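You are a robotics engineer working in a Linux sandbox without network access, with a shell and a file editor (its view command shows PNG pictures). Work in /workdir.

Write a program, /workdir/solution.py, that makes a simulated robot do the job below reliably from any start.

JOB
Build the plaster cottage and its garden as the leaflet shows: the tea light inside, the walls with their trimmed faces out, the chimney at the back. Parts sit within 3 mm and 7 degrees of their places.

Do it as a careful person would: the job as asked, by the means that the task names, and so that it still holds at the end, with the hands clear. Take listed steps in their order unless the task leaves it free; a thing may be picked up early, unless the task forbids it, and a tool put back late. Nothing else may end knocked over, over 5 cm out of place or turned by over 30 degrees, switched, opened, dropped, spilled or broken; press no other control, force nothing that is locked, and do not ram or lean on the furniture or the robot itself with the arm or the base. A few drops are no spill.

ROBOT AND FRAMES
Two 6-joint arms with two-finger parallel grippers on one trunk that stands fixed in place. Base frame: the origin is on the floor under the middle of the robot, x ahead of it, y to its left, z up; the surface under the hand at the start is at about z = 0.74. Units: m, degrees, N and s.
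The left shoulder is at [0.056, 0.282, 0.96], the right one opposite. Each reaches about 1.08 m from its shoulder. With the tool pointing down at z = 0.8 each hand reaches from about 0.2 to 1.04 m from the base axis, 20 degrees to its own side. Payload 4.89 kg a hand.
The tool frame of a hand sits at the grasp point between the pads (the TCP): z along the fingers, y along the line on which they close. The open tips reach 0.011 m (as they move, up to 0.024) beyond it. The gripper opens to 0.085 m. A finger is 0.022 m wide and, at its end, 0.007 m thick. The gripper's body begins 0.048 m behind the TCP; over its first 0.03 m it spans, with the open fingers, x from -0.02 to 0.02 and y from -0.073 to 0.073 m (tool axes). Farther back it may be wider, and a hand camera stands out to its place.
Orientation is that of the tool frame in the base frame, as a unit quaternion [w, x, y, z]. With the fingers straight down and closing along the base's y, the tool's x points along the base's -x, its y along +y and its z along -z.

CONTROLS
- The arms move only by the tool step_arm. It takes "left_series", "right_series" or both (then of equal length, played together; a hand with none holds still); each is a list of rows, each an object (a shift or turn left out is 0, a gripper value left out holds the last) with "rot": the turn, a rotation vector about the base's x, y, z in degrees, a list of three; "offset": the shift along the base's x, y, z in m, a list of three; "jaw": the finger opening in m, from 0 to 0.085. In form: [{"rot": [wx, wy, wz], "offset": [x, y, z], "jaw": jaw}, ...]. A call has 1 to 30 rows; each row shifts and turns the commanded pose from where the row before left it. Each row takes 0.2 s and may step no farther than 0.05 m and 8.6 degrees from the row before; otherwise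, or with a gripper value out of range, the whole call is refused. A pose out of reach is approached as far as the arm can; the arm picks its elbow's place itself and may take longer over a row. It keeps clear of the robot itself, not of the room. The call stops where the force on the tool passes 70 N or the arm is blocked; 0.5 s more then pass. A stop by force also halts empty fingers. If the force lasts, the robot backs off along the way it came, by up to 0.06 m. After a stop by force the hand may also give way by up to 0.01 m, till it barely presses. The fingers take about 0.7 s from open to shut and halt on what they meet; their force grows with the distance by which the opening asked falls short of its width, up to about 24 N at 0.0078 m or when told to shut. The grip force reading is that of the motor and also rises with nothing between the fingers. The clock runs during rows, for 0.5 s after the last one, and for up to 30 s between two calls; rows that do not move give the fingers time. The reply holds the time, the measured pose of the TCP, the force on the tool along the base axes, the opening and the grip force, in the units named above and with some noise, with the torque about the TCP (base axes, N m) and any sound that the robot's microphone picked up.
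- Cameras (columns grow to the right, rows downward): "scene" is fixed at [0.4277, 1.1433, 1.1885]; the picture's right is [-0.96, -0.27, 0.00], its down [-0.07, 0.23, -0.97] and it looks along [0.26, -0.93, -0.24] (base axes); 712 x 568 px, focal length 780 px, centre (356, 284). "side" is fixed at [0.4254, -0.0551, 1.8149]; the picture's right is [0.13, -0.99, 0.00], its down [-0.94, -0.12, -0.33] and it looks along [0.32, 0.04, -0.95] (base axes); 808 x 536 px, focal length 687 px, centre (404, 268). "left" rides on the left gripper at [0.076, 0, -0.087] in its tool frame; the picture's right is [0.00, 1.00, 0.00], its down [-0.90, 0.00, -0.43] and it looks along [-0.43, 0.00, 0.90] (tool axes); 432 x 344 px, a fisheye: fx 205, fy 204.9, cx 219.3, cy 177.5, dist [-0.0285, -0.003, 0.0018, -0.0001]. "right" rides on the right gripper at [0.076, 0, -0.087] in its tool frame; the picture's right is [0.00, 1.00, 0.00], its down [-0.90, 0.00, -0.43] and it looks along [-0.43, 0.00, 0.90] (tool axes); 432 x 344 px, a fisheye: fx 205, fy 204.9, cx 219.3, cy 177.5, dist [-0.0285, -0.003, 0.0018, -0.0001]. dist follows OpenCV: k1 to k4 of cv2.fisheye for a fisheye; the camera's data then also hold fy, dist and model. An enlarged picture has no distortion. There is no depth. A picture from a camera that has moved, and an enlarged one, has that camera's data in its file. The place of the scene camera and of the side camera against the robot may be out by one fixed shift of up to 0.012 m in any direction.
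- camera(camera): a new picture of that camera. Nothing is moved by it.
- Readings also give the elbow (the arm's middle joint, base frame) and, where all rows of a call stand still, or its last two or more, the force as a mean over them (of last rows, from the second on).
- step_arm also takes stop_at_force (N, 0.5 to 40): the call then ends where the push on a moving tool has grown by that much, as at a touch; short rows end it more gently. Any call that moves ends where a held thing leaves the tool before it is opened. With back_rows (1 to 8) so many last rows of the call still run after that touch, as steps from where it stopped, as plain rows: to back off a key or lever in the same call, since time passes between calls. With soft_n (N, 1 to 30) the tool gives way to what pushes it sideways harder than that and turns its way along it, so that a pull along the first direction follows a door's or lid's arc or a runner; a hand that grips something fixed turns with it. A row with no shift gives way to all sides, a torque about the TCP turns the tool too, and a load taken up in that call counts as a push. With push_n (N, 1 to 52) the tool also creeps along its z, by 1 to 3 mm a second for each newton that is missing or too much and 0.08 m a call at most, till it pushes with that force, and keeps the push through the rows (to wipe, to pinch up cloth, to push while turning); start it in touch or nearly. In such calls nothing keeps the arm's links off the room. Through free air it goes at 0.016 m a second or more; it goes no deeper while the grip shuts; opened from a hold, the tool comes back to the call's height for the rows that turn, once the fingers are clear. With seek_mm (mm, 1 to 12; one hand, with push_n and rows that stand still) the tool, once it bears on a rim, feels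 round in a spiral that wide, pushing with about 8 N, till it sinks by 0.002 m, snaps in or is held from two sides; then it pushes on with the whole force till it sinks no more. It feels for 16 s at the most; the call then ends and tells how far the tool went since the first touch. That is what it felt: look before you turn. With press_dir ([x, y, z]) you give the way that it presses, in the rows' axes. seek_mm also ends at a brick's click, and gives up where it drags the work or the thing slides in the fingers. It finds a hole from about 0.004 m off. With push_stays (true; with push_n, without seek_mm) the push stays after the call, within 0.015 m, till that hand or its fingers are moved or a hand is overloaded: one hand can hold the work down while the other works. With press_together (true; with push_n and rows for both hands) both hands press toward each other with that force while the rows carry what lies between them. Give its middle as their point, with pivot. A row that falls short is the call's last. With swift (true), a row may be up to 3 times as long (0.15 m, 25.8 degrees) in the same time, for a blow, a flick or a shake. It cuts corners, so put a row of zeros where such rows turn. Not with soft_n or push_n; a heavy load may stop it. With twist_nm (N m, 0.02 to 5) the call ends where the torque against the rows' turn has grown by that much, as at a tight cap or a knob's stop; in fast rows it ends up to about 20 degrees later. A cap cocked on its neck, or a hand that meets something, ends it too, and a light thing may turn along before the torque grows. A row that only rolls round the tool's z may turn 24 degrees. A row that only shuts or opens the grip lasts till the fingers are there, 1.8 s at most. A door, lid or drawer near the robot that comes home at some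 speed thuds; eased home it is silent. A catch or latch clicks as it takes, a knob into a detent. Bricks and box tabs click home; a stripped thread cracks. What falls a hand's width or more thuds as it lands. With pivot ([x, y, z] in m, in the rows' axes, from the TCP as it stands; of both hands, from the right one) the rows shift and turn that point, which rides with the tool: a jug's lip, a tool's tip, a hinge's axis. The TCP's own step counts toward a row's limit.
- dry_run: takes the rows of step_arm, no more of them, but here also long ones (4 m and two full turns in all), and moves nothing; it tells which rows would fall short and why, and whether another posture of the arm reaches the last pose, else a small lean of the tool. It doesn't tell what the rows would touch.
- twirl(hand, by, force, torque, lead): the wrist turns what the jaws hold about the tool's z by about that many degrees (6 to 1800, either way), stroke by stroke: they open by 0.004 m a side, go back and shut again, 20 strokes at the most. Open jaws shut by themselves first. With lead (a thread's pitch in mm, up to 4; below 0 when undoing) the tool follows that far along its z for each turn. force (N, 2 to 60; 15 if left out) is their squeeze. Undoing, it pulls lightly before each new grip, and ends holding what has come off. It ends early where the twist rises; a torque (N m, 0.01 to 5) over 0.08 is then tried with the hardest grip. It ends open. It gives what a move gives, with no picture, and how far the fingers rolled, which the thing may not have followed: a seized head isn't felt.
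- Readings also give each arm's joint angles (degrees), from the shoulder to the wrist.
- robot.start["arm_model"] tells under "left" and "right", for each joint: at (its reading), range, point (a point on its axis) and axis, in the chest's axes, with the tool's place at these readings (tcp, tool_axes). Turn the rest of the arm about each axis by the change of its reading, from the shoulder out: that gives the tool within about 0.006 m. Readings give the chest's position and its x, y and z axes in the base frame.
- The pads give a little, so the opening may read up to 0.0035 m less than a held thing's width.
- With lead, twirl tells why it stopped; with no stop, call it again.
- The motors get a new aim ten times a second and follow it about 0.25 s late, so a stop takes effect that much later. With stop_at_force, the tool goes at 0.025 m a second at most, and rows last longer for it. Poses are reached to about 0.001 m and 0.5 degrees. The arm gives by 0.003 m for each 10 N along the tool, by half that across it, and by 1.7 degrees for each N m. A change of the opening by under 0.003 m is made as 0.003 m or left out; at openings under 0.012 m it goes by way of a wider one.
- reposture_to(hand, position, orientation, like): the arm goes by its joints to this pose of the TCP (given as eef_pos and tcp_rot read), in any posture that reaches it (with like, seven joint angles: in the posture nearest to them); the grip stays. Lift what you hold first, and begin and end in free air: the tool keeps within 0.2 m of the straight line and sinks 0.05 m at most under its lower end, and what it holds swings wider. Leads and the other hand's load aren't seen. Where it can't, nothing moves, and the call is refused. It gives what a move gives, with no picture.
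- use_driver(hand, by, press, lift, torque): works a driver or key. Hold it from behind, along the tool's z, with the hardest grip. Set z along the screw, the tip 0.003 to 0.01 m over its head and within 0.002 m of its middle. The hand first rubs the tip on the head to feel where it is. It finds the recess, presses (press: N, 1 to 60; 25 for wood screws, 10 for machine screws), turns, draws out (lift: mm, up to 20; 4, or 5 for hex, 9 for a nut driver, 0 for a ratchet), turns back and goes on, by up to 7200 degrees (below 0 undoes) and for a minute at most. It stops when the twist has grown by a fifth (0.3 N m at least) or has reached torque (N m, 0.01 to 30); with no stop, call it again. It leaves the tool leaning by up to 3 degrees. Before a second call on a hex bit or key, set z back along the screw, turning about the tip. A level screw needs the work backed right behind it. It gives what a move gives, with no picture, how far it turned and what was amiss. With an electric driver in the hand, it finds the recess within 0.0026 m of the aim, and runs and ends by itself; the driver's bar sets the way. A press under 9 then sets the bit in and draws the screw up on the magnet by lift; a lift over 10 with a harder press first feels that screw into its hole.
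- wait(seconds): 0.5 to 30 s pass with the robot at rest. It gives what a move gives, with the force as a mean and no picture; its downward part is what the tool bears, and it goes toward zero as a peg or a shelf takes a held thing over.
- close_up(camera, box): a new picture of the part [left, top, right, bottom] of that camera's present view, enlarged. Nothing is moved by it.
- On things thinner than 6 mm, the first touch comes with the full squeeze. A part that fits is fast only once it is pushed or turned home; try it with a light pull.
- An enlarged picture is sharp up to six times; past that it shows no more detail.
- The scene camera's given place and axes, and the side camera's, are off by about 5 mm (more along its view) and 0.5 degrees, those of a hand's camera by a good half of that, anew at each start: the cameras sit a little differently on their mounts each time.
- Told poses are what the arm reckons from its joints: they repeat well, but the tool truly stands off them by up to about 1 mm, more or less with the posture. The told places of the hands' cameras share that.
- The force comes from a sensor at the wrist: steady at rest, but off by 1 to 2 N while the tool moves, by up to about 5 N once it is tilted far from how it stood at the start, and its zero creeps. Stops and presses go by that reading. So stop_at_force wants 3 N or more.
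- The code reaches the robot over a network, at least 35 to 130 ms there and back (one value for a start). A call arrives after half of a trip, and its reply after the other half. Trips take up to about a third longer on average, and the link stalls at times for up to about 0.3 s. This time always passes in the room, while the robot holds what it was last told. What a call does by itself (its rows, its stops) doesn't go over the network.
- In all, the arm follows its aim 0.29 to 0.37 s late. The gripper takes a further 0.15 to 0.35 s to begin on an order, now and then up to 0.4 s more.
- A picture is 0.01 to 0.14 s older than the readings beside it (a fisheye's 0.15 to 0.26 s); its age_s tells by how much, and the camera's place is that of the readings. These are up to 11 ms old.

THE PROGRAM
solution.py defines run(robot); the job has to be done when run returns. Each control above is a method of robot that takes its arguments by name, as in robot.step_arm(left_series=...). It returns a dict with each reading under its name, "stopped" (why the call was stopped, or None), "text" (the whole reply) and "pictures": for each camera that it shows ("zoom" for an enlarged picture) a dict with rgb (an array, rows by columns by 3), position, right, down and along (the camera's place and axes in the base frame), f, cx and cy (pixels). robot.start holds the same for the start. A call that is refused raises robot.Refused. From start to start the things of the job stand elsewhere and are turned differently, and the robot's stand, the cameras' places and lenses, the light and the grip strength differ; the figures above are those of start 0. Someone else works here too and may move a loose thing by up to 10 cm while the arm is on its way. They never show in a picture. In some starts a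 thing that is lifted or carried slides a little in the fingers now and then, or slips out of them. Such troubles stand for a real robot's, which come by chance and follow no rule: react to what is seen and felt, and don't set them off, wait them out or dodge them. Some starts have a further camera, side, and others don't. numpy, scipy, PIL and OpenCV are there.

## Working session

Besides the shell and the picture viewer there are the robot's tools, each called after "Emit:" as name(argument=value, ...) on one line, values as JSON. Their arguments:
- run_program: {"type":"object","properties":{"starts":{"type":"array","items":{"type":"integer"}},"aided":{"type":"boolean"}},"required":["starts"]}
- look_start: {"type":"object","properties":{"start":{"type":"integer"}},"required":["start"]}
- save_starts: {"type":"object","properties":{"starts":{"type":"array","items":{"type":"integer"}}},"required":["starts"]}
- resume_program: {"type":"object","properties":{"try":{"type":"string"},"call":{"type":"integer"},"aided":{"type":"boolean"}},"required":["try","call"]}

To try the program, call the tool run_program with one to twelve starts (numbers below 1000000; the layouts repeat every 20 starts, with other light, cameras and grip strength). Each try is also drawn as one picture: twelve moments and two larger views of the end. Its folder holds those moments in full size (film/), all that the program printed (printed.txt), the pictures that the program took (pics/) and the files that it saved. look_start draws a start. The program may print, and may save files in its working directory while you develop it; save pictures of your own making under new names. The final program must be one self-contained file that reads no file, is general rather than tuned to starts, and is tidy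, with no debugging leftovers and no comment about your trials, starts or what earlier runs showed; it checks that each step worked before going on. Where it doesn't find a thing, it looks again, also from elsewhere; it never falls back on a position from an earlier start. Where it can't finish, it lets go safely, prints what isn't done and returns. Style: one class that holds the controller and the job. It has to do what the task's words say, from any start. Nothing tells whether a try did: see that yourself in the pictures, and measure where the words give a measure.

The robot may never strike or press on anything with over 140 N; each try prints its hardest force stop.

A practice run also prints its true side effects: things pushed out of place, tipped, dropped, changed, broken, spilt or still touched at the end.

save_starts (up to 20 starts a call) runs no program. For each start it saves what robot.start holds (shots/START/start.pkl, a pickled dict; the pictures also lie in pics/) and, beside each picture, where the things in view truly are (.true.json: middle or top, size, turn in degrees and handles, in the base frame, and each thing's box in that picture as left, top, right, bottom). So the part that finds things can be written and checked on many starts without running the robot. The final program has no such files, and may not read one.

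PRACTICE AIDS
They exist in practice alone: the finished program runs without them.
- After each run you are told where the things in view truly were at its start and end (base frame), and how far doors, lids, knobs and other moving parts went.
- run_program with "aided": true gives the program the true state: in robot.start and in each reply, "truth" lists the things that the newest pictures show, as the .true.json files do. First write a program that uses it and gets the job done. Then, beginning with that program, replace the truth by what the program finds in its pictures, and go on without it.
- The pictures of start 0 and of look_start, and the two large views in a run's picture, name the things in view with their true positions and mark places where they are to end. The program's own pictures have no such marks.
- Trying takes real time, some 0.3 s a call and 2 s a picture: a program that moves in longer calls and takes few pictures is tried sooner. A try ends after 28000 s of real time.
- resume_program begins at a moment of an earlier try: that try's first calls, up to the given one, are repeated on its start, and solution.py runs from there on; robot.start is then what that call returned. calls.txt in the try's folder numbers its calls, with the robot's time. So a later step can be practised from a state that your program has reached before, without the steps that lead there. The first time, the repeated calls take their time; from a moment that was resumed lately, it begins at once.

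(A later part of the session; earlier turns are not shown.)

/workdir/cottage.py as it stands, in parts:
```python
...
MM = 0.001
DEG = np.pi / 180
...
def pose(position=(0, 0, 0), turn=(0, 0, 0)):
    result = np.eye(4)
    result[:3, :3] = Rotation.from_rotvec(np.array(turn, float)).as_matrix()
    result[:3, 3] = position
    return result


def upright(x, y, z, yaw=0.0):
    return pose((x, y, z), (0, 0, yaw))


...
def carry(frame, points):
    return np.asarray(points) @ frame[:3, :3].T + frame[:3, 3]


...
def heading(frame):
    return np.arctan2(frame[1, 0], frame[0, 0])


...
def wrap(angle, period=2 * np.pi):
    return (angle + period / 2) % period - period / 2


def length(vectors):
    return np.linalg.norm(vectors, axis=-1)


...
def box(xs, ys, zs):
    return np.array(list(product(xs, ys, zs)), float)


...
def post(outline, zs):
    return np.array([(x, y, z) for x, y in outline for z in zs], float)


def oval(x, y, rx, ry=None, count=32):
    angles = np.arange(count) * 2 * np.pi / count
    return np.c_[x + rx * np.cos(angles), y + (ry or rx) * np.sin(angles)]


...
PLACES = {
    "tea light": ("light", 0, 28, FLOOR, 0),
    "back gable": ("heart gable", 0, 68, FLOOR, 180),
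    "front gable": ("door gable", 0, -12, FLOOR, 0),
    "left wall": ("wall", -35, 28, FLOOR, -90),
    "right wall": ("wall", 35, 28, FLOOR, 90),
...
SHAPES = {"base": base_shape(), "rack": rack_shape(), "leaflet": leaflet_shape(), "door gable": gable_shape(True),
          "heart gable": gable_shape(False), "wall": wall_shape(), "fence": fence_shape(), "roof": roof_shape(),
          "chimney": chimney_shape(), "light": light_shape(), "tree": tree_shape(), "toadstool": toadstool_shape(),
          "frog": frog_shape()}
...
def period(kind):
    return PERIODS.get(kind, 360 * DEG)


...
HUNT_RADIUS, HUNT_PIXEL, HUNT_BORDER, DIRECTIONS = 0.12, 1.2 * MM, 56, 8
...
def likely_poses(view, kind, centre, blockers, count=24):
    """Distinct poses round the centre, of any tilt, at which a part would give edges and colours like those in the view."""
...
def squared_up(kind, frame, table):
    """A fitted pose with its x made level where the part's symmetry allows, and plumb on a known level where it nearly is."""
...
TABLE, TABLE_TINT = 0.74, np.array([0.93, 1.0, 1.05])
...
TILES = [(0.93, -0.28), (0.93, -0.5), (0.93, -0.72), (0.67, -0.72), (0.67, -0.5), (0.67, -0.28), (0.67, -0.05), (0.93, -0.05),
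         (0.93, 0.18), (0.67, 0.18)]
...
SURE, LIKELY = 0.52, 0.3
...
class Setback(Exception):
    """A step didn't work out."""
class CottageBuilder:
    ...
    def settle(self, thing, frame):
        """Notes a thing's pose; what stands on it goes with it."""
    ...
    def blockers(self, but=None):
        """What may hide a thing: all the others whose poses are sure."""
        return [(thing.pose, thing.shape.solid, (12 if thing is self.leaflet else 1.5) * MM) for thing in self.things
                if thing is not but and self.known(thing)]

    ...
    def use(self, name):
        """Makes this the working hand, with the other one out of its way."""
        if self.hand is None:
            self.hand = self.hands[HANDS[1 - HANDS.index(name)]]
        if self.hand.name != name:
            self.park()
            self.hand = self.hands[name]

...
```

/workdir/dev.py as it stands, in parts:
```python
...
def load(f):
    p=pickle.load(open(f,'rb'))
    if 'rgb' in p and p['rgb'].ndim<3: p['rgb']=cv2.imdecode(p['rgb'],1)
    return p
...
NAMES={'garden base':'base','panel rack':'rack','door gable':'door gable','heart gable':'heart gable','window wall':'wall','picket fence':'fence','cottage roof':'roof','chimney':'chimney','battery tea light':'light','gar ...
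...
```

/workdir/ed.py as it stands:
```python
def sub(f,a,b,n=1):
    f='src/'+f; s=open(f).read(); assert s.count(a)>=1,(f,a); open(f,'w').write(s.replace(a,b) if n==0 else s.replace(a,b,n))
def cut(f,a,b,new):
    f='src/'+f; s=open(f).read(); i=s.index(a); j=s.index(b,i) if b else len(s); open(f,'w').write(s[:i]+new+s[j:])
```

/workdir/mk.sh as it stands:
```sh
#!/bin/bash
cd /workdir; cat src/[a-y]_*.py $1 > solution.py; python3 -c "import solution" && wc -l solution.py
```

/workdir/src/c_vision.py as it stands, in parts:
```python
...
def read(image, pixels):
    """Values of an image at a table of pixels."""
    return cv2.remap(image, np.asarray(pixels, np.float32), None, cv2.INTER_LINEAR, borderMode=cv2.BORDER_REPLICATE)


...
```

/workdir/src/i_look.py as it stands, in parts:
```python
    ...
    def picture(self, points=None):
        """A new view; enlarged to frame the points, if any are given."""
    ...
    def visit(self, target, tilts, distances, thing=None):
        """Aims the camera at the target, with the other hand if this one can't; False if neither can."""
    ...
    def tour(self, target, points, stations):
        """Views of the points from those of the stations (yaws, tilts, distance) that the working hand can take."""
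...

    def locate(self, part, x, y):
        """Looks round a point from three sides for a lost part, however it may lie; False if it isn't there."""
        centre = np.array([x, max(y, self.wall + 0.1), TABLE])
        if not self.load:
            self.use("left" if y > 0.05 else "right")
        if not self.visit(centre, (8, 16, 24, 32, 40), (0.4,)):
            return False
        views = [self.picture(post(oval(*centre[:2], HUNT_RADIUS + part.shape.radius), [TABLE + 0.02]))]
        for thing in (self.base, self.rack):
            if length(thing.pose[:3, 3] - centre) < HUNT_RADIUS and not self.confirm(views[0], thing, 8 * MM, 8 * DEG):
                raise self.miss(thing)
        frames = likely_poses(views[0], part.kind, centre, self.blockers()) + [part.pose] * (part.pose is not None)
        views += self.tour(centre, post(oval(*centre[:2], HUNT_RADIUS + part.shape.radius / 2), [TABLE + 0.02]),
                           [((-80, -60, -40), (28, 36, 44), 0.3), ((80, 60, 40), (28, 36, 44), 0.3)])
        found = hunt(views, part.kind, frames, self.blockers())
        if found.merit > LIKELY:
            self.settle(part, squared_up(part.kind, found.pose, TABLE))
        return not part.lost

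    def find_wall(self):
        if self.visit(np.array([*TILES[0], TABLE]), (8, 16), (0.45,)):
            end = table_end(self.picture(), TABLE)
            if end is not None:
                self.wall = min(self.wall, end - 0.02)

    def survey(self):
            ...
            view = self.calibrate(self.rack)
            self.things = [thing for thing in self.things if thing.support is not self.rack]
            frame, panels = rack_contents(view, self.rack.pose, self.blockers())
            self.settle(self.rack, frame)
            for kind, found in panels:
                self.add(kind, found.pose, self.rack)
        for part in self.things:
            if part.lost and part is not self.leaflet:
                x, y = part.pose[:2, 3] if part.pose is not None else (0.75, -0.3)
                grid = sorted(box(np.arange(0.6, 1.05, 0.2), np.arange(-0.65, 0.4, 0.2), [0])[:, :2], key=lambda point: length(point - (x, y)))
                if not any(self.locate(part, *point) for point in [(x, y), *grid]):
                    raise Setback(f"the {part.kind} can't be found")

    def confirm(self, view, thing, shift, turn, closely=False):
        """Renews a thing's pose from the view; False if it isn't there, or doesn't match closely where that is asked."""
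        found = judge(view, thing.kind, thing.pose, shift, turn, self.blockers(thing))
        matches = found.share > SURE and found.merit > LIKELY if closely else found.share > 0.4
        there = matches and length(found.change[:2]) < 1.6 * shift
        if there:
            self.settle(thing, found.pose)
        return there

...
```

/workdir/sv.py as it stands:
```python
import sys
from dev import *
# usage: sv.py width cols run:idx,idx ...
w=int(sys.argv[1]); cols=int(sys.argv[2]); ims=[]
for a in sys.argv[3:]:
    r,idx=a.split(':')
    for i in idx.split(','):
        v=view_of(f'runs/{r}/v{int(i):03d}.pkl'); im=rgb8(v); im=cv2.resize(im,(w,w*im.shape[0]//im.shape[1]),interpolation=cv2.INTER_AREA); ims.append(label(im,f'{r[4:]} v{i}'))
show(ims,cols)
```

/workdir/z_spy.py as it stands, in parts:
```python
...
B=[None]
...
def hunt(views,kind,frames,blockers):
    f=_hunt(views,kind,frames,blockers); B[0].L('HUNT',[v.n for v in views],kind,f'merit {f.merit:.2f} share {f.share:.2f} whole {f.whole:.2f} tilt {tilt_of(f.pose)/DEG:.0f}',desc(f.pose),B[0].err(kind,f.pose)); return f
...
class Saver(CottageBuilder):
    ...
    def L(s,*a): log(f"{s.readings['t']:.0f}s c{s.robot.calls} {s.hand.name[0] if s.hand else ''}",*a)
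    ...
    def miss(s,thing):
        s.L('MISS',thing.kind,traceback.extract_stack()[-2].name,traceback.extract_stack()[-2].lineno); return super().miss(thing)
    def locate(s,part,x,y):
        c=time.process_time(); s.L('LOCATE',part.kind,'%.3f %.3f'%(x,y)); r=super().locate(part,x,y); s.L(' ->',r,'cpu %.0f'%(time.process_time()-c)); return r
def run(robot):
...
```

```bash
cd /workdir && python3 - <<'E'
from ed import *
cut('i_look.py','    def locate(','    def find_wall','''    def locate(self, part, point):
        """The best fit of a lost part, however it may lie, to views of a point from three sides; None if it can't be seen."""
        centre = np.array([point[0], max(point[1], self.wall + 0.1), TABLE])
        if not self.load:
            self.use("left" if centre[1] > 0.05 else "right")
        if not self.visit(centre, (8, 16, 24, 32, 40), (0.4,)):
            return None
        views = [self.picture(post(oval(*centre[:2], HUNT_RADIUS + part.shape.radius), [TABLE + 0.02]))]
        for thing in (self.base, self.rack):
            if length(thing.pose[:3, 3] - centre) < HUNT_RADIUS and not self.confirm(views[0], thing, 8 * MM, 8 * DEG):
                raise self.miss(thing)
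        frames = likely_poses(views[0], part.kind, centre, self.blockers()) + [part.pose] * (part.pose is not None)
        views += self.tour(centre, post(oval(*centre[:2], HUNT_RADIUS + part.shape.radius / 2), [TABLE + 0.02]),
                           [((-80, -60, -40), (28, 36, 44), 0.3), ((80, 60, 40), (28, 36, 44), 0.3)])
        return hunt(views, part.kind, frames, self.blockers())

    def track_down(self, part):
        """Looks ever farther from where a part was last seen; the longer that takes, the less sure a find has to be."""
        last_seen = part.pose[:2, 3] if part.pose is not None else np.array(TILES[0])
        grid = box(np.arange(0.6, 1.05, 0.2), np.arange(-0.65, 0.4, 0.2), [0])[:, :2]
        finds = []
        for k, point in enumerate([last_seen, *sorted(grid, key=lambda point: length(point - last_seen))]):
            finds += filter(None, [self.locate(part, point)])
            best = max(finds, key=lambda found: found.merit, default=None)
            if best and best.merit > max(LIKELY, SURE - 0.02 * k):
                return self.settle(part, squared_up(part.kind, best.pose, TABLE))
        raise Setback(f"the {part.kind} can't be found")

''')
cut('i_look.py','                x, y = part.pose[:2, 3] if part.pose is not None else (0.75','    def confirm','''                self.track_down(part)

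''')
s=open('z_spy.py').read()
s=s.replace('''    def locate(s,part,x,y):
        c=time.process_time(); s.L('LOCATE',part.kind,'%.3f %.3f'%(x,y)); r=super().locate(part,x,y); s.L(' ->',r,'cpu %.0f'%(time.process_time()-c)); return r''','''    def locate(s,part,point):
        s.L('LOCATE',part.kind,'%.3f %.3f'%tuple(point)); return super().locate(part,point)''')
open('z_spy.py','w').write(s)
E
./mk.sh z_spy.py
```

```text
1904 solution.py
```

Emit:
run_program(starts=[112,113,114,115,116,117,118,119], aided=true)

```text
start 112: the program ran to its end; ended at 731 s after 448 calls; force stops 0; side effects: none; picture: runs/029_start112/film.png
truly, at the start (base frame, m): garden base middle [0.825, -0.122, 0.748], turned -89.0 degrees; door gable middle [0.843, 0.224, 0.797], turned -70.0 degrees; heart gable middle [0.881, 0.118, 0.797], turned -70.0 degrees; window wall middle [0.782, 0.202, 0.776], turned -70.0 degrees; picket fence middle [0.721, 0.18, 0.768], turned -70.0 degrees; window wall middle [0.82, 0.097, 0.776], turned -70.0 degrees; picket fence middle [0.758, 0.075, 0.768], turned -70.0 degrees; cottage roof middle [0.986, -0.615, 0.78], turned 168.0 degrees; chimney middle [0.978, -0.432, 0.754], turned 175.0 degrees; battery tea light middle [0.671, -0.156, 0.758], turned 124.0 degrees; garden tree middle [0.88, -0.303, 0.772], turned -10.0 degrees; garden tree middle [0.901, -0.489, 0.772], turned -160.0 degrees; toadstool middle [0.956, -0.009, 0.758], turned 135.0 degrees; pond frog middle [0.848, -0.405, 0.746], turned 142.0 degrees; gift bow cast middle [0.727, 0.421, 0.746], turned -75.0 degrees; panel rack middle [0.801, 0.149, 0.748], turned -70.0 degrees
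truly, at the end (base frame, m): garden base middle [0.824, -0.122, 0.748], turned -90.0 degrees; door gable middle [0.811, -0.122, 0.797], turned -90.0 degrees; heart gable middle [0.891, -0.122, 0.797], turned 90.0 degrees; window wall middle [0.852, -0.087, 0.776], turned -180.0 degrees; picket fence middle [0.754, -0.174, 0.768], turned -90.0 degrees; window wall middle [0.852, -0.157, 0.776], turned 0.0 degrees; picket fence middle [0.754, -0.07, 0.768], turned -90.0 degrees; cottage roof middle [0.852, -0.122, 0.834], turned -90.0 degrees; chimney middle [0.886, -0.121, 0.878], turned 180.0 degrees; battery tea light middle [0.851, -0.122, 0.765], turned 124.0 degrees; garden tree middle [0.876, -0.037, 0.78], turned 49.0 degrees; garden tree middle [0.875, -0.209, 0.78], turned -71.0 degrees; toadstool middle [0.801, -0.042, 0.766], turned 46.0 degrees; pond frog middle [0.804, -0.201, 0.758], turned -92.0 degrees
The cottage and its garden are built.

start 113: the program ran to its end; ended at 575 s after 356 calls; force stops 0; side effects: none; picture: runs/029_start113/film.png
truly, at the start (base frame, m): garden base middle [0.788, -0.072, 0.748], turned 118.0 degrees; door gable middle [0.733, 0.312, 0.797], turned -72.0 degrees; heart gable middle [0.768, 0.206, 0.797], turned -72.0 degrees; window wall middle [0.672, 0.292, 0.776], turned -72.0 degrees; picket fence middle [0.61, 0.272, 0.768], turned -72.0 degrees; window wall middle [0.707, 0.185, 0.776], turned -72.0 degrees; picket fence middle [0.645, 0.165, 0.768], turned -72.0 degrees; cottage roof middle [0.952, -0.312, 0.78], turned -160.0 degrees; chimney middle [0.778, -0.362, 0.754], turned -14.0 degrees; battery tea light middle [0.609, 0.011, 0.758], turned -51.0 degrees;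 garden tree middle [0.611, -0.272, 0.772], turned 170.0 degrees; garden tree middle [0.632, -0.349, 0.772], turned -79.0 degrees; toadstool middle [0.586, -0.17, 0.758], turned 50.0 degrees; pond frog middle [0.78, -0.256, 0.746], turned 63.0 degrees; panel rack middle [0.689, 0.239, 0.748], turned -72.0 degrees; gift bow cast middle [0.677, 0.521, 0.746], turned -75.0 degrees
truly, at the end (base frame, m): garden base middle [0.788, -0.072, 0.748], turned 118.0 degrees; door gable middle [0.799, -0.066, 0.798], turned 118.0 degrees; heart gable middle [0.728, -0.103, 0.797], turned -63.0 degrees; window wall middle [0.747, -0.053, 0.776], turned -152.0 degrees; picket fence middle [0.826, 0.007, 0.768], turned 118.0 degrees; window wall middle [0.78, -0.116, 0.776], turned 28.0 degrees; picket fence middle [0.874, -0.086, 0.768], turned 118.0 degrees; cottage roof middle [0.764, -0.084, 0.835], turned 117.0 degrees; chimney middle [0.734, -0.099, 0.878], turned 28.0 degrees; battery tea light middle [0.763, -0.084, 0.765], turned -54.0 degrees; garden tree middle [0.782, -0.172, 0.78], turned -87.0 degrees; garden tree middle [0.702, -0.019, 0.78], turned -142.0 degrees; toadstool middle [0.845, -0.133, 0.766], turned 152.0 degrees; pond frog middle [0.77, 0.006, 0.758], turned 115.0 degrees
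The cottage and its garden are built.

start 114: the program ran to its end; ended at 612 s after 387 calls; force stops 0; side effects: none; picture: runs/029_start114/film.png
truly, at the start (base frame, m): garden base middle [0.856, -0.244, 0.748], turned -86.0 degrees; door gable middle [0.914, 0.096, 0.797], turned -110.0 degrees; heart gable middle [0.875, -0.009, 0.797], turned -110.0 degrees; window wall middle [0.853, 0.119, 0.776], turned -110.0 degrees; picket fence middle [0.792, 0.141, 0.768], turned -110.0 degrees; window wall middle [0.814, 0.014, 0.776], turned -110.0 degrees; picket fence middle [0.753, 0.036, 0.768], turned -110.0 degrees; cottage roof middle [0.854, -0.567, 0.78], turned -180.0 degrees; chimney middle [0.877, -0.722, 0.754], turned -4.0 degrees; battery tea light middle [0.651, -0.266, 0.758], turned 174.0 degrees; garden tree middle [0.943, -0.399, 0.772], turned 79.0 degrees; garden tree middle [1.039, -0.421, 0.772], turned -152.0 degrees; toadstool middle [0.655, -0.4, 0.758], turned 93.0 degrees; pond frog middle [0.674, -0.51, 0.746], turned 148.0 degrees; gift bow cast middle [0.727, 0.321, 0.746], turned -75.0 degrees; panel rack middle [0.834, 0.066, 0.748], turned -110.0 degrees
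truly, at the end (base frame, m): garden base middle [0.856, -0.244, 0.748], turned -86.0 degrees; door gable middle [0.834, -0.245, 0.797], turned -86.0 degrees; heart gable middle [0.925, -0.239, 0.797], turned 94.0 degrees; window wall middle [0.887, -0.276, 0.776], turned 4.0 degrees; picket fence middle [0.791, -0.301, 0.768], turned -86.0 degrees; window wall middle [0.882, -0.206, 0.776], turned -176.0 degrees; picket fence middle [0.783, -0.196, 0.768], turned -86.0 degrees; cottage roof middle [0.885, -0.242, 0.835], turned -86.0 degrees; chimney middle [0.92, -0.24, 0.879], turned 94.0 degrees; battery tea light middle [0.885, -0.241, 0.765], turned 177.0 degrees; garden tree middle [0.902, -0.153, 0.78], turned 8.0 degrees; garden tree middle [0.915, -0.326, 0.78], turned -73.0 degrees; toadstool middle [0.829, -0.165, 0.766], turned 22.0 degrees; pond frog middle [0.843, -0.322, 0.758], turned -89.0 degrees
frog: the frog isn't where it was
The cottage and its garden are built.

start 115: the program ran to its end; ended at 584 s after 362 calls; force stops 0; side effects: none; picture: runs/029_start115/film.png
truly, at the start (base frame, m): garden base middle [0.82, -0.072, 0.748], turned -87.0 degrees; door gable middle [0.871, 0.241, 0.797], turned -102.0 degrees; heart gable middle [0.849, 0.131, 0.797], turned -102.0 degrees; window wall middle [0.808, 0.254, 0.776], turned -102.0 degrees; picket fence middle [0.744, 0.267, 0.768], turned -102.0 degrees; window wall middle [0.785, 0.144, 0.776], turned -102.0 degrees; picket fence middle [0.721, 0.157, 0.768], turned -102.0 degrees; cottage roof middle [0.854, -0.277, 0.78], turned -163.0 degrees; chimney middle [0.953, -0.407, 0.754], turned 46.0 degrees; battery tea light middle [0.673, -0.037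, 0.758], turned 57.0 degrees; garden tree middle [0.656, -0.119, 0.772], turned -59.0 degrees; garden tree middle [0.687, -0.243, 0.772], turned 179.0 degrees; toadstool middle [0.652, 0.081, 0.758], turned 45.0 degrees; pond frog middle [0.735, -0.356, 0.746], turned 45.0 degrees; gift bow cast middle [0.727, 0.521, 0.746], turned -75.0 degrees; gift heart cast middle [0.811, 0.523, 0.746], turned -50.0 degrees
truly, at the end (base frame, m): garden base middle [0.82, -0.072, 0.748], turned -87.0 degrees; door gable middle [0.808, -0.072, 0.797], turned -87.0 degrees; heart gable middle [0.889, -0.068, 0.797], turned 93.0 degrees; window wall middle [0.846, -0.035, 0.776], turned -177.0 degrees; picket fence middle [0.754, -0.128, 0.768], turned -87.0 degrees; window wall middle [0.85, -0.105, 0.776], turned 3.0 degrees; picket fence middle [0.747, -0.025, 0.768], turned -86.0 degrees; cottage roof middle [0.847, -0.07, 0.834], turned -87.0 degrees; chimney middle [0.881, -0.068, 0.878], turned 93.0 degrees; battery tea light middle [0.848, -0.07, 0.765], turned 61.0 degrees; garden tree middle [0.867, 0.017, 0.78], turned -100.0 degrees; garden tree middle [0.877, -0.155, 0.78], turned -102.0 degrees; toadstool middle [0.794, 0.007, 0.766], turned -72.0 degrees; pond frog middle [0.806, -0.151, 0.758], turned -89.0 degrees
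The cottage and its garden are built.

start 116: the program ran to its end; ended at 650 s after 404 calls; force stops 0; side effects: none; picture: runs/029_start116/film.png
truly, at the start (base frame, m): garden base middle [0.776, -0.105, 0.748], turned -90.0 degrees; door gable middle [0.784, 0.204, 0.797], turned -101.0 degrees; heart gable middle [0.762, 0.095, 0.797], turned -101.0 degrees; window wall middle [0.72, 0.217, 0.776], turned -101.0 degrees; picket fence middle [0.656, 0.23, 0.768], turned -101.0 degrees; window wall middle [0.699, 0.107, 0.776], turned -101.0 degrees; picket fence middle [0.635, 0.12, 0.768], turned -101.0 degrees; cottage roof middle [0.774, -0.398, 0.78], turned -43.0 degrees; chimney middle [0.798, -0.524, 0.754], turned 135.0 degrees; battery tea light middle [0.615, 0.005, 0.758], turned 95.0 degrees; garden tree middle [0.595, -0.447, 0.772], turned -100.0 degrees; garden tree middle [0.699, -0.279, 0.772], turned -81.0 degrees; toadstool middle [0.648, -0.333, 0.758], turned -95.0 degrees; pond frog middle [0.571, -0.118, 0.746], turned -40.0 degrees; panel rack middle [0.709, 0.162, 0.748], turned -101.0 degrees; gift bow cast middle [0.627, 0.471, 0.746], turned -75.0 degrees
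truly, at the end (base frame, m): garden base middle [0.775, -0.104, 0.748], turned -90.0 degrees; door gable middle [0.762, -0.104, 0.798], turned -90.0 degrees; heart gable middle [0.844, -0.104, 0.798], turned 91.0 degrees; window wall middle [0.802, -0.069, 0.776], turned -180.0 degrees; picket fence middle [0.705, -0.156, 0.768], turned -90.0 degrees; window wall middle [0.802, -0.139, 0.776], turned 0.0 degrees; picket fence middle [0.705, -0.052, 0.768], turned -90.0 degrees; cottage roof middle [0.804, -0.104, 0.835], turned -90.0 degrees; chimney middle [0.838, -0.103, 0.879], turned 180.0 degrees; battery tea light middle [0.803, -0.105, 0.765], turned 79.0 degrees; garden tree middle [0.827, -0.018, 0.78], turned -159.0 degrees; garden tree middle [0.827, -0.19, 0.78], turned -6.0 degrees; toadstool middle [0.753, -0.024, 0.766], turned 175.0 degrees; pond frog middle [0.756, -0.183, 0.758], turned -92.0 degrees; gift bow cast middle [0.627, 0.471, 0.746], turned -75.0 degrees; gift butterfly cast middle [0.627, 0.56, 0.746], turned -110.0 degrees
The cottage and its garden are built.

start 117: the program ran to its end; ended at 694 s after 428 calls; force stops 0; side effects: none; picture: runs/029_start117/film.png
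truly, at the start (base frame, m): garden base middle [0.692, -0.237, 0.748], turned -84.0 degrees; door gable middle [0.652, 0.177, 0.797], turned -77.0 degrees; heart gable middle [0.677, 0.068, 0.797], turned -77.0 degrees; window wall middle [0.589, 0.163, 0.776], turned -77.0 degrees; picket fence middle [0.525, 0.149, 0.768], turned -77.0 degrees; window wall middle [0.613, 0.054, 0.776], turned -77.0 degrees; picket fence middle [0.55, 0.039, 0.768], turned -77.0 degrees; cottage roof middle [0.563, -0.642, 0.78], turned 95.0 degrees; chimney middle [0.812, -0.428, 0.754], turned -158.0 degrees; battery tea light middle [0.541, -0.162, 0.758], turned -104.0 degrees; garden tree middle [0.742, -0.449, 0.772], turned 39.0 degrees; garden tree middle [0.671, -0.577, 0.772], turned 15.0 degrees; toadstool middle [0.528, -0.293, 0.758], turned 159.0 degrees; pond frog middle [0.644, -0.455, 0.746], turned -170.0 degrees; panel rack middle [0.601, 0.108, 0.748], turned -77.0 degrees; gift bow cast middle [0.577, 0.371, 0.746], turned -75.0 degrees
truly, at the end (base frame, m): garden base middle [0.688, -0.238, 0.748], turned -86.0 degrees; door gable middle [0.675, -0.238, 0.797], turned -86.0 degrees; heart gable middle [0.755, -0.232, 0.797], turned 94.0 degrees; window wall middle [0.712, -0.201, 0.776], turned -176.0 degrees; picket fence middle [0.614, -0.191, 0.768], turned -85.0 degrees; window wall middle [0.717, -0.27, 0.776], turned 4.0 degrees; picket fence middle [0.621, -0.296, 0.768], turned -86.0 degrees; cottage roof middle [0.716, -0.235, 0.834], turned -86.0 degrees; chimney middle [0.749, -0.232, 0.879], turned -176.0 degrees; battery tea light middle [0.715, -0.236, 0.765], turned -115.0 degrees; garden tree middle [0.746, -0.32, 0.78], turned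 133.0 degrees; garden tree middle [0.733, -0.149, 0.78], turned -26.0 degrees; toadstool middle [0.659, -0.159, 0.766], turned 75.0 degrees; pond frog middle [0.674, -0.317, 0.758], turned -89.0 degrees; mini sanding block middle [0.51, 0.59, 0.748], turned -78.0 degrees; gift butterfly cast middle [0.577, 0.46, 0.746], turned -110.0 degrees
roof: the arm was stopped in row 3 (right hand): the held thing left the tool; the commanded pose is now the measured one
The cottage and its garden are built.

start 118: the program ran to its end; ended at 709 s after 443 calls; force stops 0; side effects: none; picture: runs/029_start118/film.png
truly, at the start (base frame, m): garden base middle [0.758, -0.1, 0.748], turned 89.0 degrees; door gable middle [0.729, 0.226, 0.797], turned -115.0 degrees; heart gable middle [0.682, 0.124, 0.797], turned -115.0 degrees; window wall middle [0.67, 0.253, 0.776], turned -115.0 degrees; picket fence middle [0.611, 0.28, 0.768], turned -115.0 degrees; window wall middle [0.623, 0.151, 0.776], turned -115.0 degrees; picket fence middle [0.564, 0.178, 0.768], turned -115.0 degrees; cottage roof middle [0.691, -0.331, 0.78], turned 118.0 degrees; chimney middle [0.75, -0.468, 0.754], turned 136.0 degrees; battery tea light middle [0.571, 0.015, 0.758], turned -150.0 degrees; garden tree middle [0.568, -0.487, 0.772], turned 141.0 degrees; garden tree middle [0.785, -0.589, 0.772], turned 81.0 degrees; toadstool middle [0.579, -0.074, 0.758], turned 153.0 degrees; pond frog middle [0.568, -0.169, 0.746], turned -161.0 degrees; panel rack middle [0.646, 0.202, 0.748], turned -115.0 degrees; gift bow cast middle [0.627, 0.471, 0.746], turned -75.0 degrees
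truly, at the end (base frame, m): garden base middle [0.758, -0.1, 0.748], turned 89.0 degrees; door gable middle [0.778, -0.1, 0.798], turned 89.0 degrees; heart gable middle [0.68, -0.099, 0.797], turned -91.0 degrees; window wall middle [0.731, -0.065, 0.776], turned 179.0 degrees; picket fence middle [0.829, -0.048, 0.768], turned 89.0 degrees; window wall middle [0.73, -0.134, 0.776], turned -1.0 degrees; picket fence middle [0.827, -0.152, 0.768], turned 89.0 degrees; cottage roof middle [0.73, -0.1, 0.835], turned 89.0 degrees; chimney middle [0.696, -0.099, 0.879], turned 179.0 degrees; battery tea light middle [0.73, -0.1, 0.765], turned -151.0 degrees; garden tree middle [0.706, -0.185, 0.78], turned -115.0 degrees; garden tree middle [0.707, -0.013, 0.78], turned 80.0 degrees; toadstool middle [0.78, -0.18, 0.766], turned -133.0 degrees; pond frog middle [0.778, -0.022, 0.758], turned 87.0 degrees; gift bow cast middle [0.627, 0.471, 0.746], turned -75.0 degrees; gift butterfly cast middle [0.627, 0.56, 0.746], turned -110.0 degrees
frog: the frog isn't where it was
The cottage and its garden are built.

start 119: the program ran to its end; ended at 821 s after 435 calls; force stops 0; side effects: none; picture: runs/029_start119/film.png
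truly, at the start (base frame, m): garden base middle [0.774, -0.2, 0.748], turned -10.0 degrees; door gable middle [0.796, 0.196, 0.797], turned -99.0 degrees; heart gable middle [0.778, 0.086, 0.797], turned -99.0 degrees; window wall middle [0.732, 0.206, 0.776], turned -99.0 degrees; picket fence middle [0.668, 0.217, 0.768], turned -99.0 degrees; window wall middle [0.714, 0.096, 0.776], turned -99.0 degrees; picket fence middle [0.65, 0.106, 0.768], turned -99.0 degrees; cottage roof middle [0.826, -0.554, 0.78], turned -105.0 degrees; chimney middle [0.9, -0.426, 0.754], turned 93.0 degrees; battery tea light middle [0.688, -0.041, 0.758], turned -118.0 degrees; garden tree middle [0.846, -0.378, 0.772], turned -152.0 degrees; garden tree middle [0.72, -0.345, 0.772], turned 11.0 degrees; toadstool middle [0.6, -0.389, 0.758], turned 82.0 degrees; pond frog middle [0.852, -0.007, 0.746], turned 16.0 degrees; panel rack middle [0.723, 0.151, 0.748], turned -99.0 degrees; gift bow cast middle [0.677, 0.421, 0.746], turned -75.0 degrees
truly, at the end (base frame, m): garden base middle [0.774, -0.2, 0.748], turned -10.0 degrees; door gable middle [0.773, -0.212, 0.798], turned -9.0 degrees; heart gable middle [0.786, -0.133, 0.797], turned 170.0 degrees; window wall middle [0.735, 0.203, 0.761], turned -107.0 degrees; picket fence middle [0.668, 0.217, 0.768], turned -99.0 degrees; window wall middle [0.744, -0.167, 0.776], turned -100.0 degrees; picket fence middle [0.65, 0.106, 0.768], turned -99.0 degrees; cottage roof middle [0.826, -0.554, 0.78], turned -105.0 degrees; chimney middle [0.9, -0.426, 0.754], turned 93.0 degrees; battery tea light middle [0.778, -0.173, 0.766], turned -128.0 degrees; garden tree middle [0.846, -0.378, 0.772], turned -152.0 degrees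; garden tree middle [0.72, -0.345, 0.772], turned 11.0 degrees; toadstool middle [0.6, -0.389, 0.758], turned 82.0 degrees; pond frog middle [0.852, -0.007, 0.746], turned 16.0 degrees; mini sanding block middle [0.61, 0.64, 0.748], turned -78.0 degrees
right wall: the arm was stopped in row 3 (right hand): the held thing left the tool; the commanded pose is now the measured one
right wall: the wall isn't where it was
right wall: the wall isn't where it was
right wall: the wall isn't where it was
right wall: the wall isn't where it was
right wall: the wall isn't where it was
right wall: the wall isn't where it was
Not done: right wall, roof, chimney, left tree, right tree, frog, toadstool, left fence, right fence
```

```bash
cd /workdir && ls runs/029_start118 | grep -v "^v[0-9]" ; ls runs/029_start118/film; cat > chk.py <<'E'
# last known truth of each part against its place on the base
import sys
from dev import *
def check(ts):
    base=[t for t in ts if t['name']=='garden base'][0]; B=upright(*base['centre'][:2],TABLE,base['yaw']*DEG); out=[]
    for name,(kind,x,y,z,yaw) in PLACES.items():
        goal=B@upright(x*MM,y*MM,z*MM,yaw*DEG); c=carry(goal,SHAPES[kind].middle)
        cand=[t for t in ts if NAMES.get(t['name'])==kind]
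        if not cand: continue
        t=min(cand,key=lambda t:length(c-t['centre'])); e=B[:3,:3].T@(np.array(t['centre'])-c)*1000
        a=wrap(t['yaw']*DEG-heading(goal),period(kind) or 1e-9)/DEG
        out.append((name,e,a,t.get('tilt',0)))
    return out
if __name__=='__main__':
  for d in sorted(glob.glob(f'runs/{sys.argv[1]}_start*'),key=lambda d:int(d.split('start')[1])):
    fs=sorted(glob.glob(d+'/v*.pkl')); seen={}
    for f in fs[-12:]:
        ts=load(f)['truth']
        if any(t['name']=='garden base' for t in ts):
            for name,e,a,tilt in check(ts):
                if length(e)<25 or name not in seen: seen[name]=(e,a,tilt)
    print(d.split('start')[1],'|','; '.join(f'{n} {np.round(e,1)} {a:.0f} t{t}' for n,(e,a,t) in seen.items() if length(e)>2.0 or abs(a)>4 or t>2))
E
python3 chk.py 029; python3 chk.py 027; python3 chk.py 020
```

```text
calls.txt
film
film.png
log.txt
pics
printed.txt
solution.py
00_0s.png
01_24s.png
02_58s.png
03_81s.png
04_121s.png
05_156s.png
06_232s.png
07_288s.png
08_405s.png
09_506s.png
10_663s.png
11_709s.png
112 | 
113 | roof [ 0.7 -1.2  1.5] -1 t0; chimney [ 1.5 -1.6 -0.6] -0 t0
114 | front gable [ -0.5 -10.   -0.1] 0 t14; chimney [0.5 2.1 0.4] 0 t0
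115 | 
116 | 
117 | 
118 | back gable [-0.4 10.  -0.1] 0 t13; front gable [ 0.3 -8.   0.9] 0 t10
119 | right wall [-70.3  -0.7  -0.1] -180 t0; roof [ 112.7 -367.6  -53.5] -95 t0; chimney [ 163.3 -262.7 -124.6] 13 t0; left tree [  58.  -204.2   -8. ] -0 t0; right tree [  15.8 -214.8   -8. ] 0 t0; frog [-34.7 222.9 -12.1] 26 t0; toadstool [ -58.5 -194.3   -8. ] -0 t0; left fence [-123.3  349.8    0.4] -89 t0; right fence [-227.3  349.8    0.4] -89 t0
4 | 
12 | roof [495.8 126.4 -53.5] -105 t0; chimney [ 312.6   84.6 -124.6] -6 t0; left tree [267.9  -1.2  -8. ] 0 t0; right tree [95.9 -1.2 -8. ] 0 t0; frog [205.3  36.3 -12.1] -129 t0; toadstool [-30.7 154.   -8. ] 0 t0; left fence [-146.1    6.4    0.4] 19 t0; right fence [-250.1    6.4    0.4] 19 t0
13 | roof [-0.3 -1.6  1.5] 0 t0
100 | 
101 | 
102 | roof [-1.   0.8  1.5] 0 t0; right fence [-4.6 -0.4  4.4] 1 t12
104 | 
105 | 
0 | 
9 | 
10 | 
11 | chimney [-1.8 -1.7 -0.6] 0 t0
12 | back gable [-239.    -7.8   -0.1] -161 t0; front gable [-345.6   36.    -0.1] 19 t0; left wall [-184.1  -29.2   -0.1] 109 t0; right wall [-254.1  -29.2   -0.1] -71 t0; roof [495.7 124.4 -53.5] -103 t0; chimney [ 312.6   85.6 -124.6] -6 t0; left tree [267.9  -0.2  -8. ] 0 t0; right tree [95.9 -0.2 -8. ] 0 t0; frog [205.4  37.3 -12.1] -129 t0; toadstool [-30.7 155.   -8. ] 0 t0; left fence [-146.1    6.4    0.4] 19 t0; right fence [-250.1    6.4    0.4] 19 t0
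13 | right fence [-103.6    0.6    0.4] 0 t0
```

View /workdir/runs/029_start118/film.png

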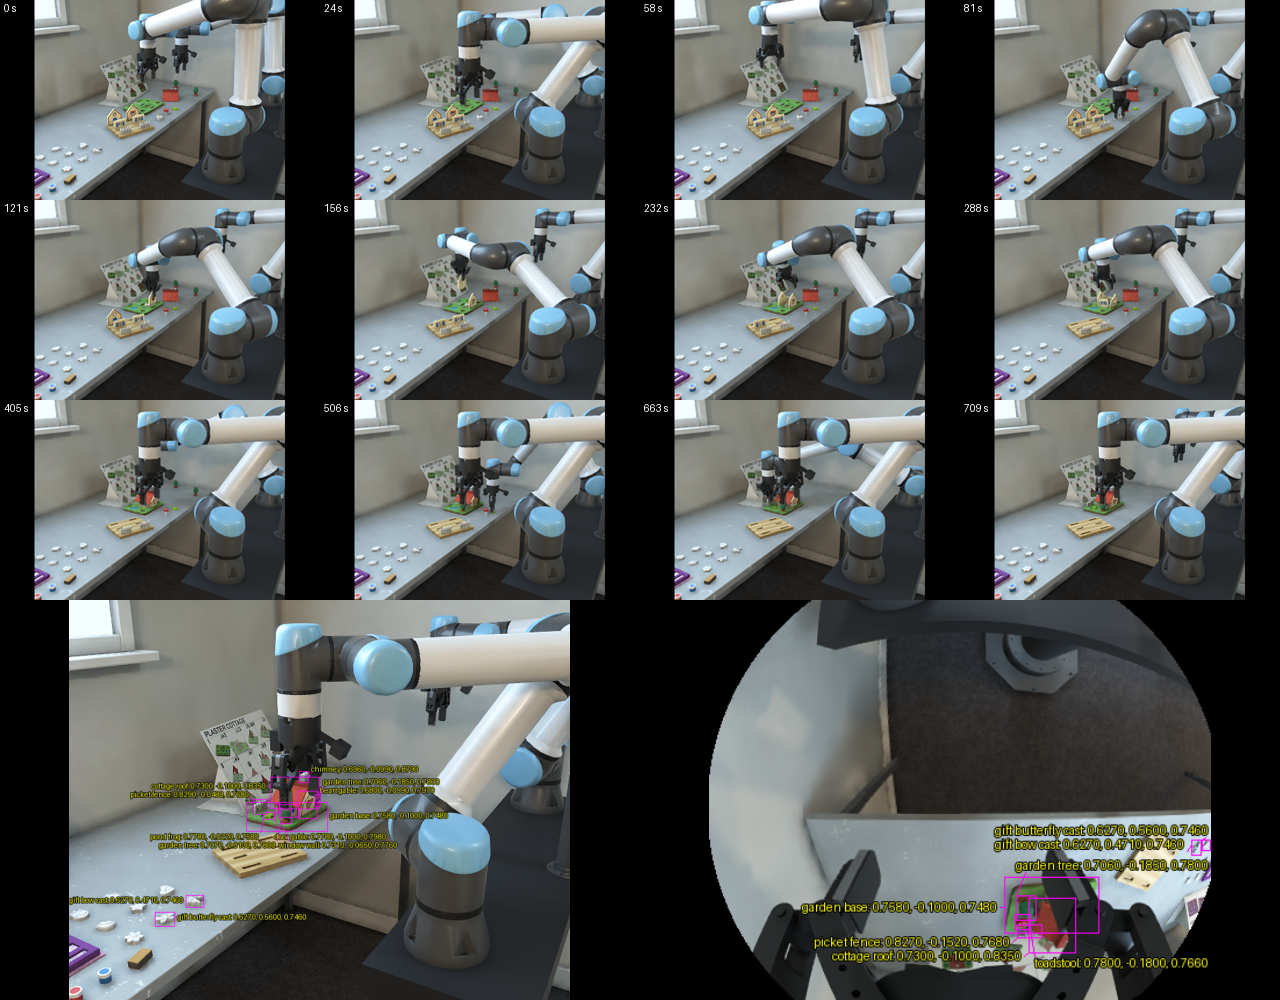

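```bash
cd /workdir && python3 - <<'E'
from chk import *
for r in ('029_start114','029_start118'):
    last={}
    for f in sorted(glob.glob(f'runs/{r}/v*.pkl')):
        p=load(f); ts=p['truth']
        if not any(t['name']=='garden base' for t in ts): continue
        for name,e,a,t in check(ts):
            if 'gable' in name and length(e)<15 and last.get(name)!=t: print(r,f[-8:],'%.0f'%p['t'],p['held'] and p['held'][0],name,e.round(1),t); last[name]=t
E
grep -A14 "PLAN roof" runs/029_start118/log.txt | cut -c1-150;  grep -A14 "PLAN roof" runs/029_start114/log.txt | cut -c1-150
```

```text
029_start114 v029.pkl 126 None back gable [-1.2  1.3 -0.1] 0
029_start114 v035.pkl 167 None front gable [ 0.2 -0.   0.9] 0
029_start114 v041.pkl 212 wall front gable [ -0.5 -10.   -0.1] 14
029_start114 v062.pkl 366 None back gable [-0.2  1.2  0.9] 1
029_start114 v062.pkl 366 None front gable [ -0.5 -10.   -0.1] 13
029_start114 v067.pkl 396 None back gable [-0.2  1.2  0.9] 0
029_start114 v072.pkl 427 None front gable [ -0.5 -10.   -0.1] 14
029_start118 v034.pkl 134 None back gable [-0.2 -1.  -0.1] 0
029_start118 v039.pkl 172 None front gable [0.2 0.  0.9] 0
029_start118 v052.pkl 286 None back gable [-0.4 10.  -0.1] 13
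029_start118 v052.pkl 286 None front gable [ 0.3 -7.   0.9] 8
029_start118 v058.pkl 322 wall front gable [ 0.3 -7.   0.9] 9
029_start118 v059.pkl 328 wall back gable [-0.4 11.   0.9] 15
029_start118 v060.pkl 341 None back gable [-0.4 11.   0.9] 14
029_start118 v070.pkl 405 chimney back gable [-0.4 10.  -0.1] 13
029_start118 v070.pkl 405 chimney front gable [-0.7 -8.   0.9] 10
029_start118 v071.pkl 412 None front gable [-0.7 -8.   0.9] 9
029_start118 v091.pkl 535 None front gable [ 0.3 -8.   0.9] 10
341s c209 l == PLAN roof right  cost 0.5 [ 0.   0.  80.3  0.  -0.  90. ] w 22 at [ 691.  -331.2  740.     0.     0.   117.8] cpu 1
349s c212 r v61 confirm roof  merit 0.80 share 0.82 n 528 d [0.  0.  0.1] err [ 0.1 -0.2  0. ] yaw -0.1 tilt 0
351s c214 r v62 hover roof share 0.80 merit 0.72 n 422 [ 0.2 -0.3  0.1] err [ 0.1 -0.2  0. ] yaw -0.1 tilt 0
353s c215 r   feel True  [-0.2 -0.2 -0.3  0.1 -0.3 -0.2] [-0.6  1.1 -0.5]
357s c218 r   squeeze 21.4>22.0/1 18.0>22.0/19
357s c218 r   gripped roof [-0.2  0.3 -0.1] gap 22.0 19.3
362s c221 r v63   in hand roof centre [ 0.  -2.1] foot 0.0 turn 0.0 true [-1.   0.1 -0.2] tilt 0
362s c221 r v63 confirm base  merit 0.51 share 0.93 n 278 d [ 0.5 -0.5 -0.4] err [ 0.7 -0.5  0. ] yaw -0.1 tilt 0
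363s c223 r v64   in hand roof centre [ 0.  -2.1] foot 0.0 turn 0.0 true [-0.6  0.6 -0.5] tilt 1
363s c223 r v64 confirm base  merit 0.81 share 0.95 n 336 d [-0.2 -0.   0. ] err [ 0.6 -0.5  0. ] yaw -0.0 tilt 0
368s c227 r   line 4 [0.1 0.2 0.7] [ 0.1  0.2 -0.3] spare 159
373s c228 r   feel False load [-0.6 -0.3  6.  -0.  -0.1 -0. ] [-0.4  0.2 -0.6]
378s c232 r v65 confirm base  merit 0.80 share 0.86 n 441 d [-0.   0.5  0.1] err [ 0.5 -0.1  0. ] yaw 0.0 tilt 0
378s c232 r v65 confirm roof  merit 0.75 share 0.82 n 554 d [ 0.4 -0.  -0.2] err [ 1.9  0.4 -1.5] yaw -0.1 tilt 0
378s c232 r misfit 0.13 roof [ 0.  -0.4  0.   0.   0.  -0.2]
304s c183 r == PLAN roof right  cost 0.3 [ -0.   -0.   80.3  -0.    0.  -90. ] w 22 at [ 855.1 -567.   740.     0.     0.   180. ] cpu 1
308s c185 r v52 confirm roof  merit 0.80 share 0.82 n 512 d [-0.1  0.1  0. ] err [0.9 0.1 0. ] yaw -0.0 tilt 0
311s c187 r v53 hover roof share 0.82 merit 0.80 n 419 [-0.5 -0.2  0.1] err [0.9 0.1 0. ] yaw -0.0 tilt 0
313s c188 r   feel True  [ 0.9  0.1 -0.3 -0.   0.1  0.1] [-0.2  0.7  0. ]
317s c191 r   squeeze 21.4>22.1/1 18.0>22.1/21
317s c191 r   gripped roof [-0.1 -0.6 -0. ] gap 22.1 20.8
323s c194 r v54   in hand roof centre [0.  2.6] foot 0.0 turn 0.0 true [-0.4 -0.   0.4] tilt 1
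323s c194 r v54 confirm base  merit 0.88 share 0.95 n 453 d [ 0.5 -0.7 -0.1] err [1.1 0.8 0. ] yaw -0.2 tilt 0
325s c196 r v55   in hand roof centre [-0.   2.6] foot -0.0 turn 0.0 true [-0.1  0.3 -0.1] tilt 0
325s c196 r v55 confirm base  merit 0.89 share 0.95 n 498 d [-0.1 -0.1 -0. ] err [1.  0.7 0. ] yaw -0.3 tilt 0
326s c197 r   line 1 [ 0.2 -0.   0.2] [-0.1 -0.1 -0.2] spare 63
330s c198 r   feel False load [ 0.1 -0.3 10.1 -0.2 -0.1  0.1] [0.2 0.1 0.2]
335s c202 r v56 confirm base  merit 0.87 share 0.89 n 638 d [0.3 0.2 0. ] err [1.3 0.9 0. ] yaw -0.2 tilt 0
335s c202 r v56 confirm roof  merit 0.79 share 0.82 n 563 d [ 1.7  0.1 -0.1] err [ 2.   0.8 -1.5] yaw -0.3 tilt 0
335s c202 r misfit 0.58 roof [ 0.   1.7  0.   0.   0.  -0.1]
```

```bash
cd /workdir && grep -A26 "PLAN left wall" runs/029_start114/log.txt | cut -c1-150 | grep -v "confirm base\|confirm rack"; echo;  grep -A52 "PLAN left wall" runs/029_start118/log.txt | cut -c1-150 | grep -v "confirm base\|confirm rack"; python3 sv.py 400 4 029_start114:39,40,41,42 029_start118:44,50,51,52
```

```text
167s c108 r == PLAN left wall right  cost 0.3 [ 0.  -0.  55.5 -0.  -0.  -0. ] w 10 at [ 817.7   14.4  748.     0.     0.  -110. ] cpu 0
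170s c110 r v36 confirm wall  merit 0.92 share 0.94 n 289 d [-1.   0.6 -0. ] err [1.4 0.2 0.1] yaw -0.6 tilt 0
172s c112 r v37 hover wall share 0.71 merit 0.36 n 166 [-0.2  1.9 -0.3] err [1.4 0.2 0.1] yaw -0.6 tilt 0
175s c113 r   feel True  [-0.  -0.5  0.   0.1 -0.  -0.1] [0.1 0.  0.1]
178s c116 r   squeeze 9.4>9.9/4 6.0>9.9/20
178s c116 r   gripped wall [-1.3  0.2  0.9] gap 9.9 20.1
183s c119 r v38   in hand wall centre [-1.2  2. ] foot -1.1 turn -0.2 true [-2.1  1.1 -0. ] tilt 0
185s c121 r v39   in hand wall centre [-1.2  2.1] foot -1.1 turn -0.3 true [-1.5  0.7  0.6] tilt 0
189s c124 r   line 3 [-0.2  0.2 -0.1] [ 0.4  0.1 -0.1] spare 60
200s c126 r   feel False load [ 0.1 -0.2 13.7  0.2  0.1 -0.1] [ 0.6  0.4 -0.7]
201s c128 r v40   in hand wall centre [0.1 0.9] foot 0.7 turn -1.2 true [-1.4  0.7  0.7] tilt 1
207s c133 r   line 5 [-0.2 -0.1  0.4] [-0.2 -0.1 -0.2] spare 67
210s c134 r   feel False load [ 0.  -0.1 14.2  0.1  0.2 -0.2] [0.8 0.4 0.3]
212s c136 r v41   in hand wall centre [1.1 0.7] foot 2.2 turn -2.3 true [-1.7  0.4  0.6] tilt 1
213s c137 r   line 1 [ 0.3  0.1 -0.4] [-0.3  0.1 -0.1] spare 57
217s c138 r   feel False load [ 0.7 -0.4  8.3 -0.2 -0.1 -0.1] [0.3 0.7 0. ]
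222s c142 r v42 confirm wall  merit 0.41 share 0.83 n 176 d [0.6 0.4 0.3] err [ 1.7 -0.5  0.1] yaw 0.2 tilt 0
222s c142 r misfit 0.24 left wall [-0.6 -0.3  0.   0.   0.   0.3]
222s c142 r == PLAN right wall left relay cost 6.4 [ 0.  -0.  55.5 -0.  -0.  -0. ] w 10 at [ 857.3  119.1  748.     0.     0.  -110.7] cpu 0
230s c145 l v43 confirm wall  merit 0.87 share 0.89 n 246 d [-0.7 -0.5 -0.4] err [ 0.5 -0.3  0.1] yaw -0.7 tilt 0

172s c115 l == PLAN left wall left  cost 0.6 [ -0.    0.   55.5  -0.    0.  180. ] w 10 at [ 622.2  152.2  748.     0.     0.  -114.8] cpu 0
175s c117 l v40 confirm wall  merit 0.89 share 0.91 n 258 d [-0.1 -0.  -0.2] err [-0.3  0.5  0.1] yaw 0.0 tilt 0
178s c119 l v41 hover wall share 0.89 merit 0.44 n 158 [-0.6 -0.4 -0.1] err [-0.3  0.5  0.1] yaw 0.0 tilt 0
181s c120 l   feel True  [-0.  -0.7  0.8  0.1  0.1  0. ] [0.4 0.  0.2]
185s c123 l   squeeze 9.4>10.0/0 6.0>10.0/18
185s c123 l   gripped wall [ 0.4  0.2 -0.1] gap 10.0 18.2
191s c126 l v42   in hand wall centre [-1.   0.9] foot -0.8 turn -0.3 true [-0.3  0.2 -0. ] tilt 0
193s c128 l v43   in hand wall centre [-0.8  2.5] foot -3.0 turn 4.5 true [0.3 0.2 0.4] tilt 0
198s c132 l   line 4 [-0.5 -0.2  0.3] [ 0.   0.1 -0. ] spare 58
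201s c133 l   feel False load [ 0.1 -0.7 63.2 -0.3 -0.3 -0.3] [ 0.6 -0.3  0.1]
203s c135 l v44   in hand wall centre [-0.9  0.6] foot -0.7 turn -0.4 true [ 0.8 -0.2  0.3] tilt 5
205s c137 l   line 2 [ 0.1 -0.3  0.3] [-0.2  0.1  0.1] spare 38
209s c138 l   feel False load [ 0.2 -1.1 64.4 -0.3 -0.2 -0.1] [ 0.9 -0.6  0.5]
210s c140 l v45   in hand wall centre [-0.8  2.1] foot -2.6 turn 3.5 true [0.6 0.1 0.3] tilt 0
213s c142 l   line 2 [ 0.4  0.2 -0.1] [ 0.  -0.  -0.2] spare 56
224s c144 l   feel False load [ 0.2 -0.2 10.1  0.1 -0.1 -0. ] [ 1.2 -0.5  1.2]
232s c148 l v46 confirm wall  merit 0.48 share 0.96 n 90 d [ 0.   0.4 -0.1] err [-0.4  0.3  0.1] yaw 0.1 tilt 0
232s c148 l misfit 0.13 left wall [ 0.   0.4  0.   0.   0.  -0.1]
232s c148 l == PLAN right wall left  cost 0.3 [ 0.  -0.  55.5 -0.  -0.  -0. ] w 10 at [ 670.3  253.3  748.     0.     0.  -115. ] cpu 0
236s c150 l v47 confirm wall  merit 0.89 share 0.91 n 254 d [-0.2 -0.2  0. ] err [-1.   0.2  0.1] yaw 0.0 tilt 0
239s c152 l v48 hover wall share 0.88 merit 0.44 n 160 [ 0.9 -0.6  0.1] err [-1.   0.2  0.1] yaw 0.0 tilt 0
242s c153 l   feel True  [ 1.1 -0.2 -0.1  0.1  0.   0. ] [ 0.9 -0.2  0.6]
246s c156 l   squeeze 9.4>10.0/0 6.0>10.0/20
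246s c156 l   gripped wall [ 0.2 -0.1  0.9] gap 10.0 20.3
251s c159 l v49   in hand wall centre [-0.8  1. ] foot -0.7 turn -0.2 true [ 0.7 -0.3  0.1] tilt 0
253s c161 l v50   in hand wall centre [-0.9  1.2] foot -0.9 turn -0.1 true [-0.1  0.4  1. ] tilt 0
258s c165 l   line 4 [-0.2 -0.1 -0.3] [ 0.2  0.3 -0.1] spare 81
269s c167 l   feel False load [ 0.4 -0.3 13.4  0.1  0.2 -0.1] [-0.2  0.3  0.7]
271s c169 l v51   in hand wall centre [  0.8 -17.5] foot 1.9 turn -2.3 true [0.5 0.7 0.7] tilt 0
275s c172 l   line 3 [ 0.3 -0.4  0.3] [-0.  0. -0.] spare 82
279s c173 l   feel True load [-0.3 -0.1 -0.7 -0.1  0.1 -0. ] [ 1.  -0.2  0.7]
286s c177 l v52 confirm wall FAIL merit 0.38 share 0.46 n 218 d [ 0.9 -0.4 -1.8] err [-0.7  0.1 -5.9] yaw -1.5 tilt 9
288s c179 l v53 confirm wall  merit 0.68 share 0.70 n 217 d [ 1.5 -3.1  3.6] err [-0.  -2.4 -5.9] yaw 3.8 tilt 9
288s c179 l misfit 1.16 right wall [-1.6  3.1  0.   0.   0.   3.6]
288s c179 l == PLAN right wall left  cost 0.2 [ 0.  -0.  55.5 -0.  -0.  -0. ] w 10 at [ 732.   -67.4  748.     0.     0.  -177.2] cpu 0
290s c181 l v54 confirm wall  merit 0.72 share 0.74 n 162 d [ 1.4  0.6 -0.8] err [ 1.8 -1.6 -5.9] yaw 2.9 tilt 9
293s c183 l v55 hover wall share 0.96 merit 0.48 n 89 [ 0.6  0.7 -1.9] err [ 1.8 -1.6 -5.9] yaw 2.9 tilt 9
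296s c184 l   feel True  [-0.2  0.3  0.6 -0.1  0.1  0. ] [ 0.9 -0.1  0.7]
   STOP 186 stopped in row 1 (left hand): the held thing left the tool; the commanded pose is now the measured one
300s c187 l   squeeze 9.4>10.4/3 6.0>10.0/18
```

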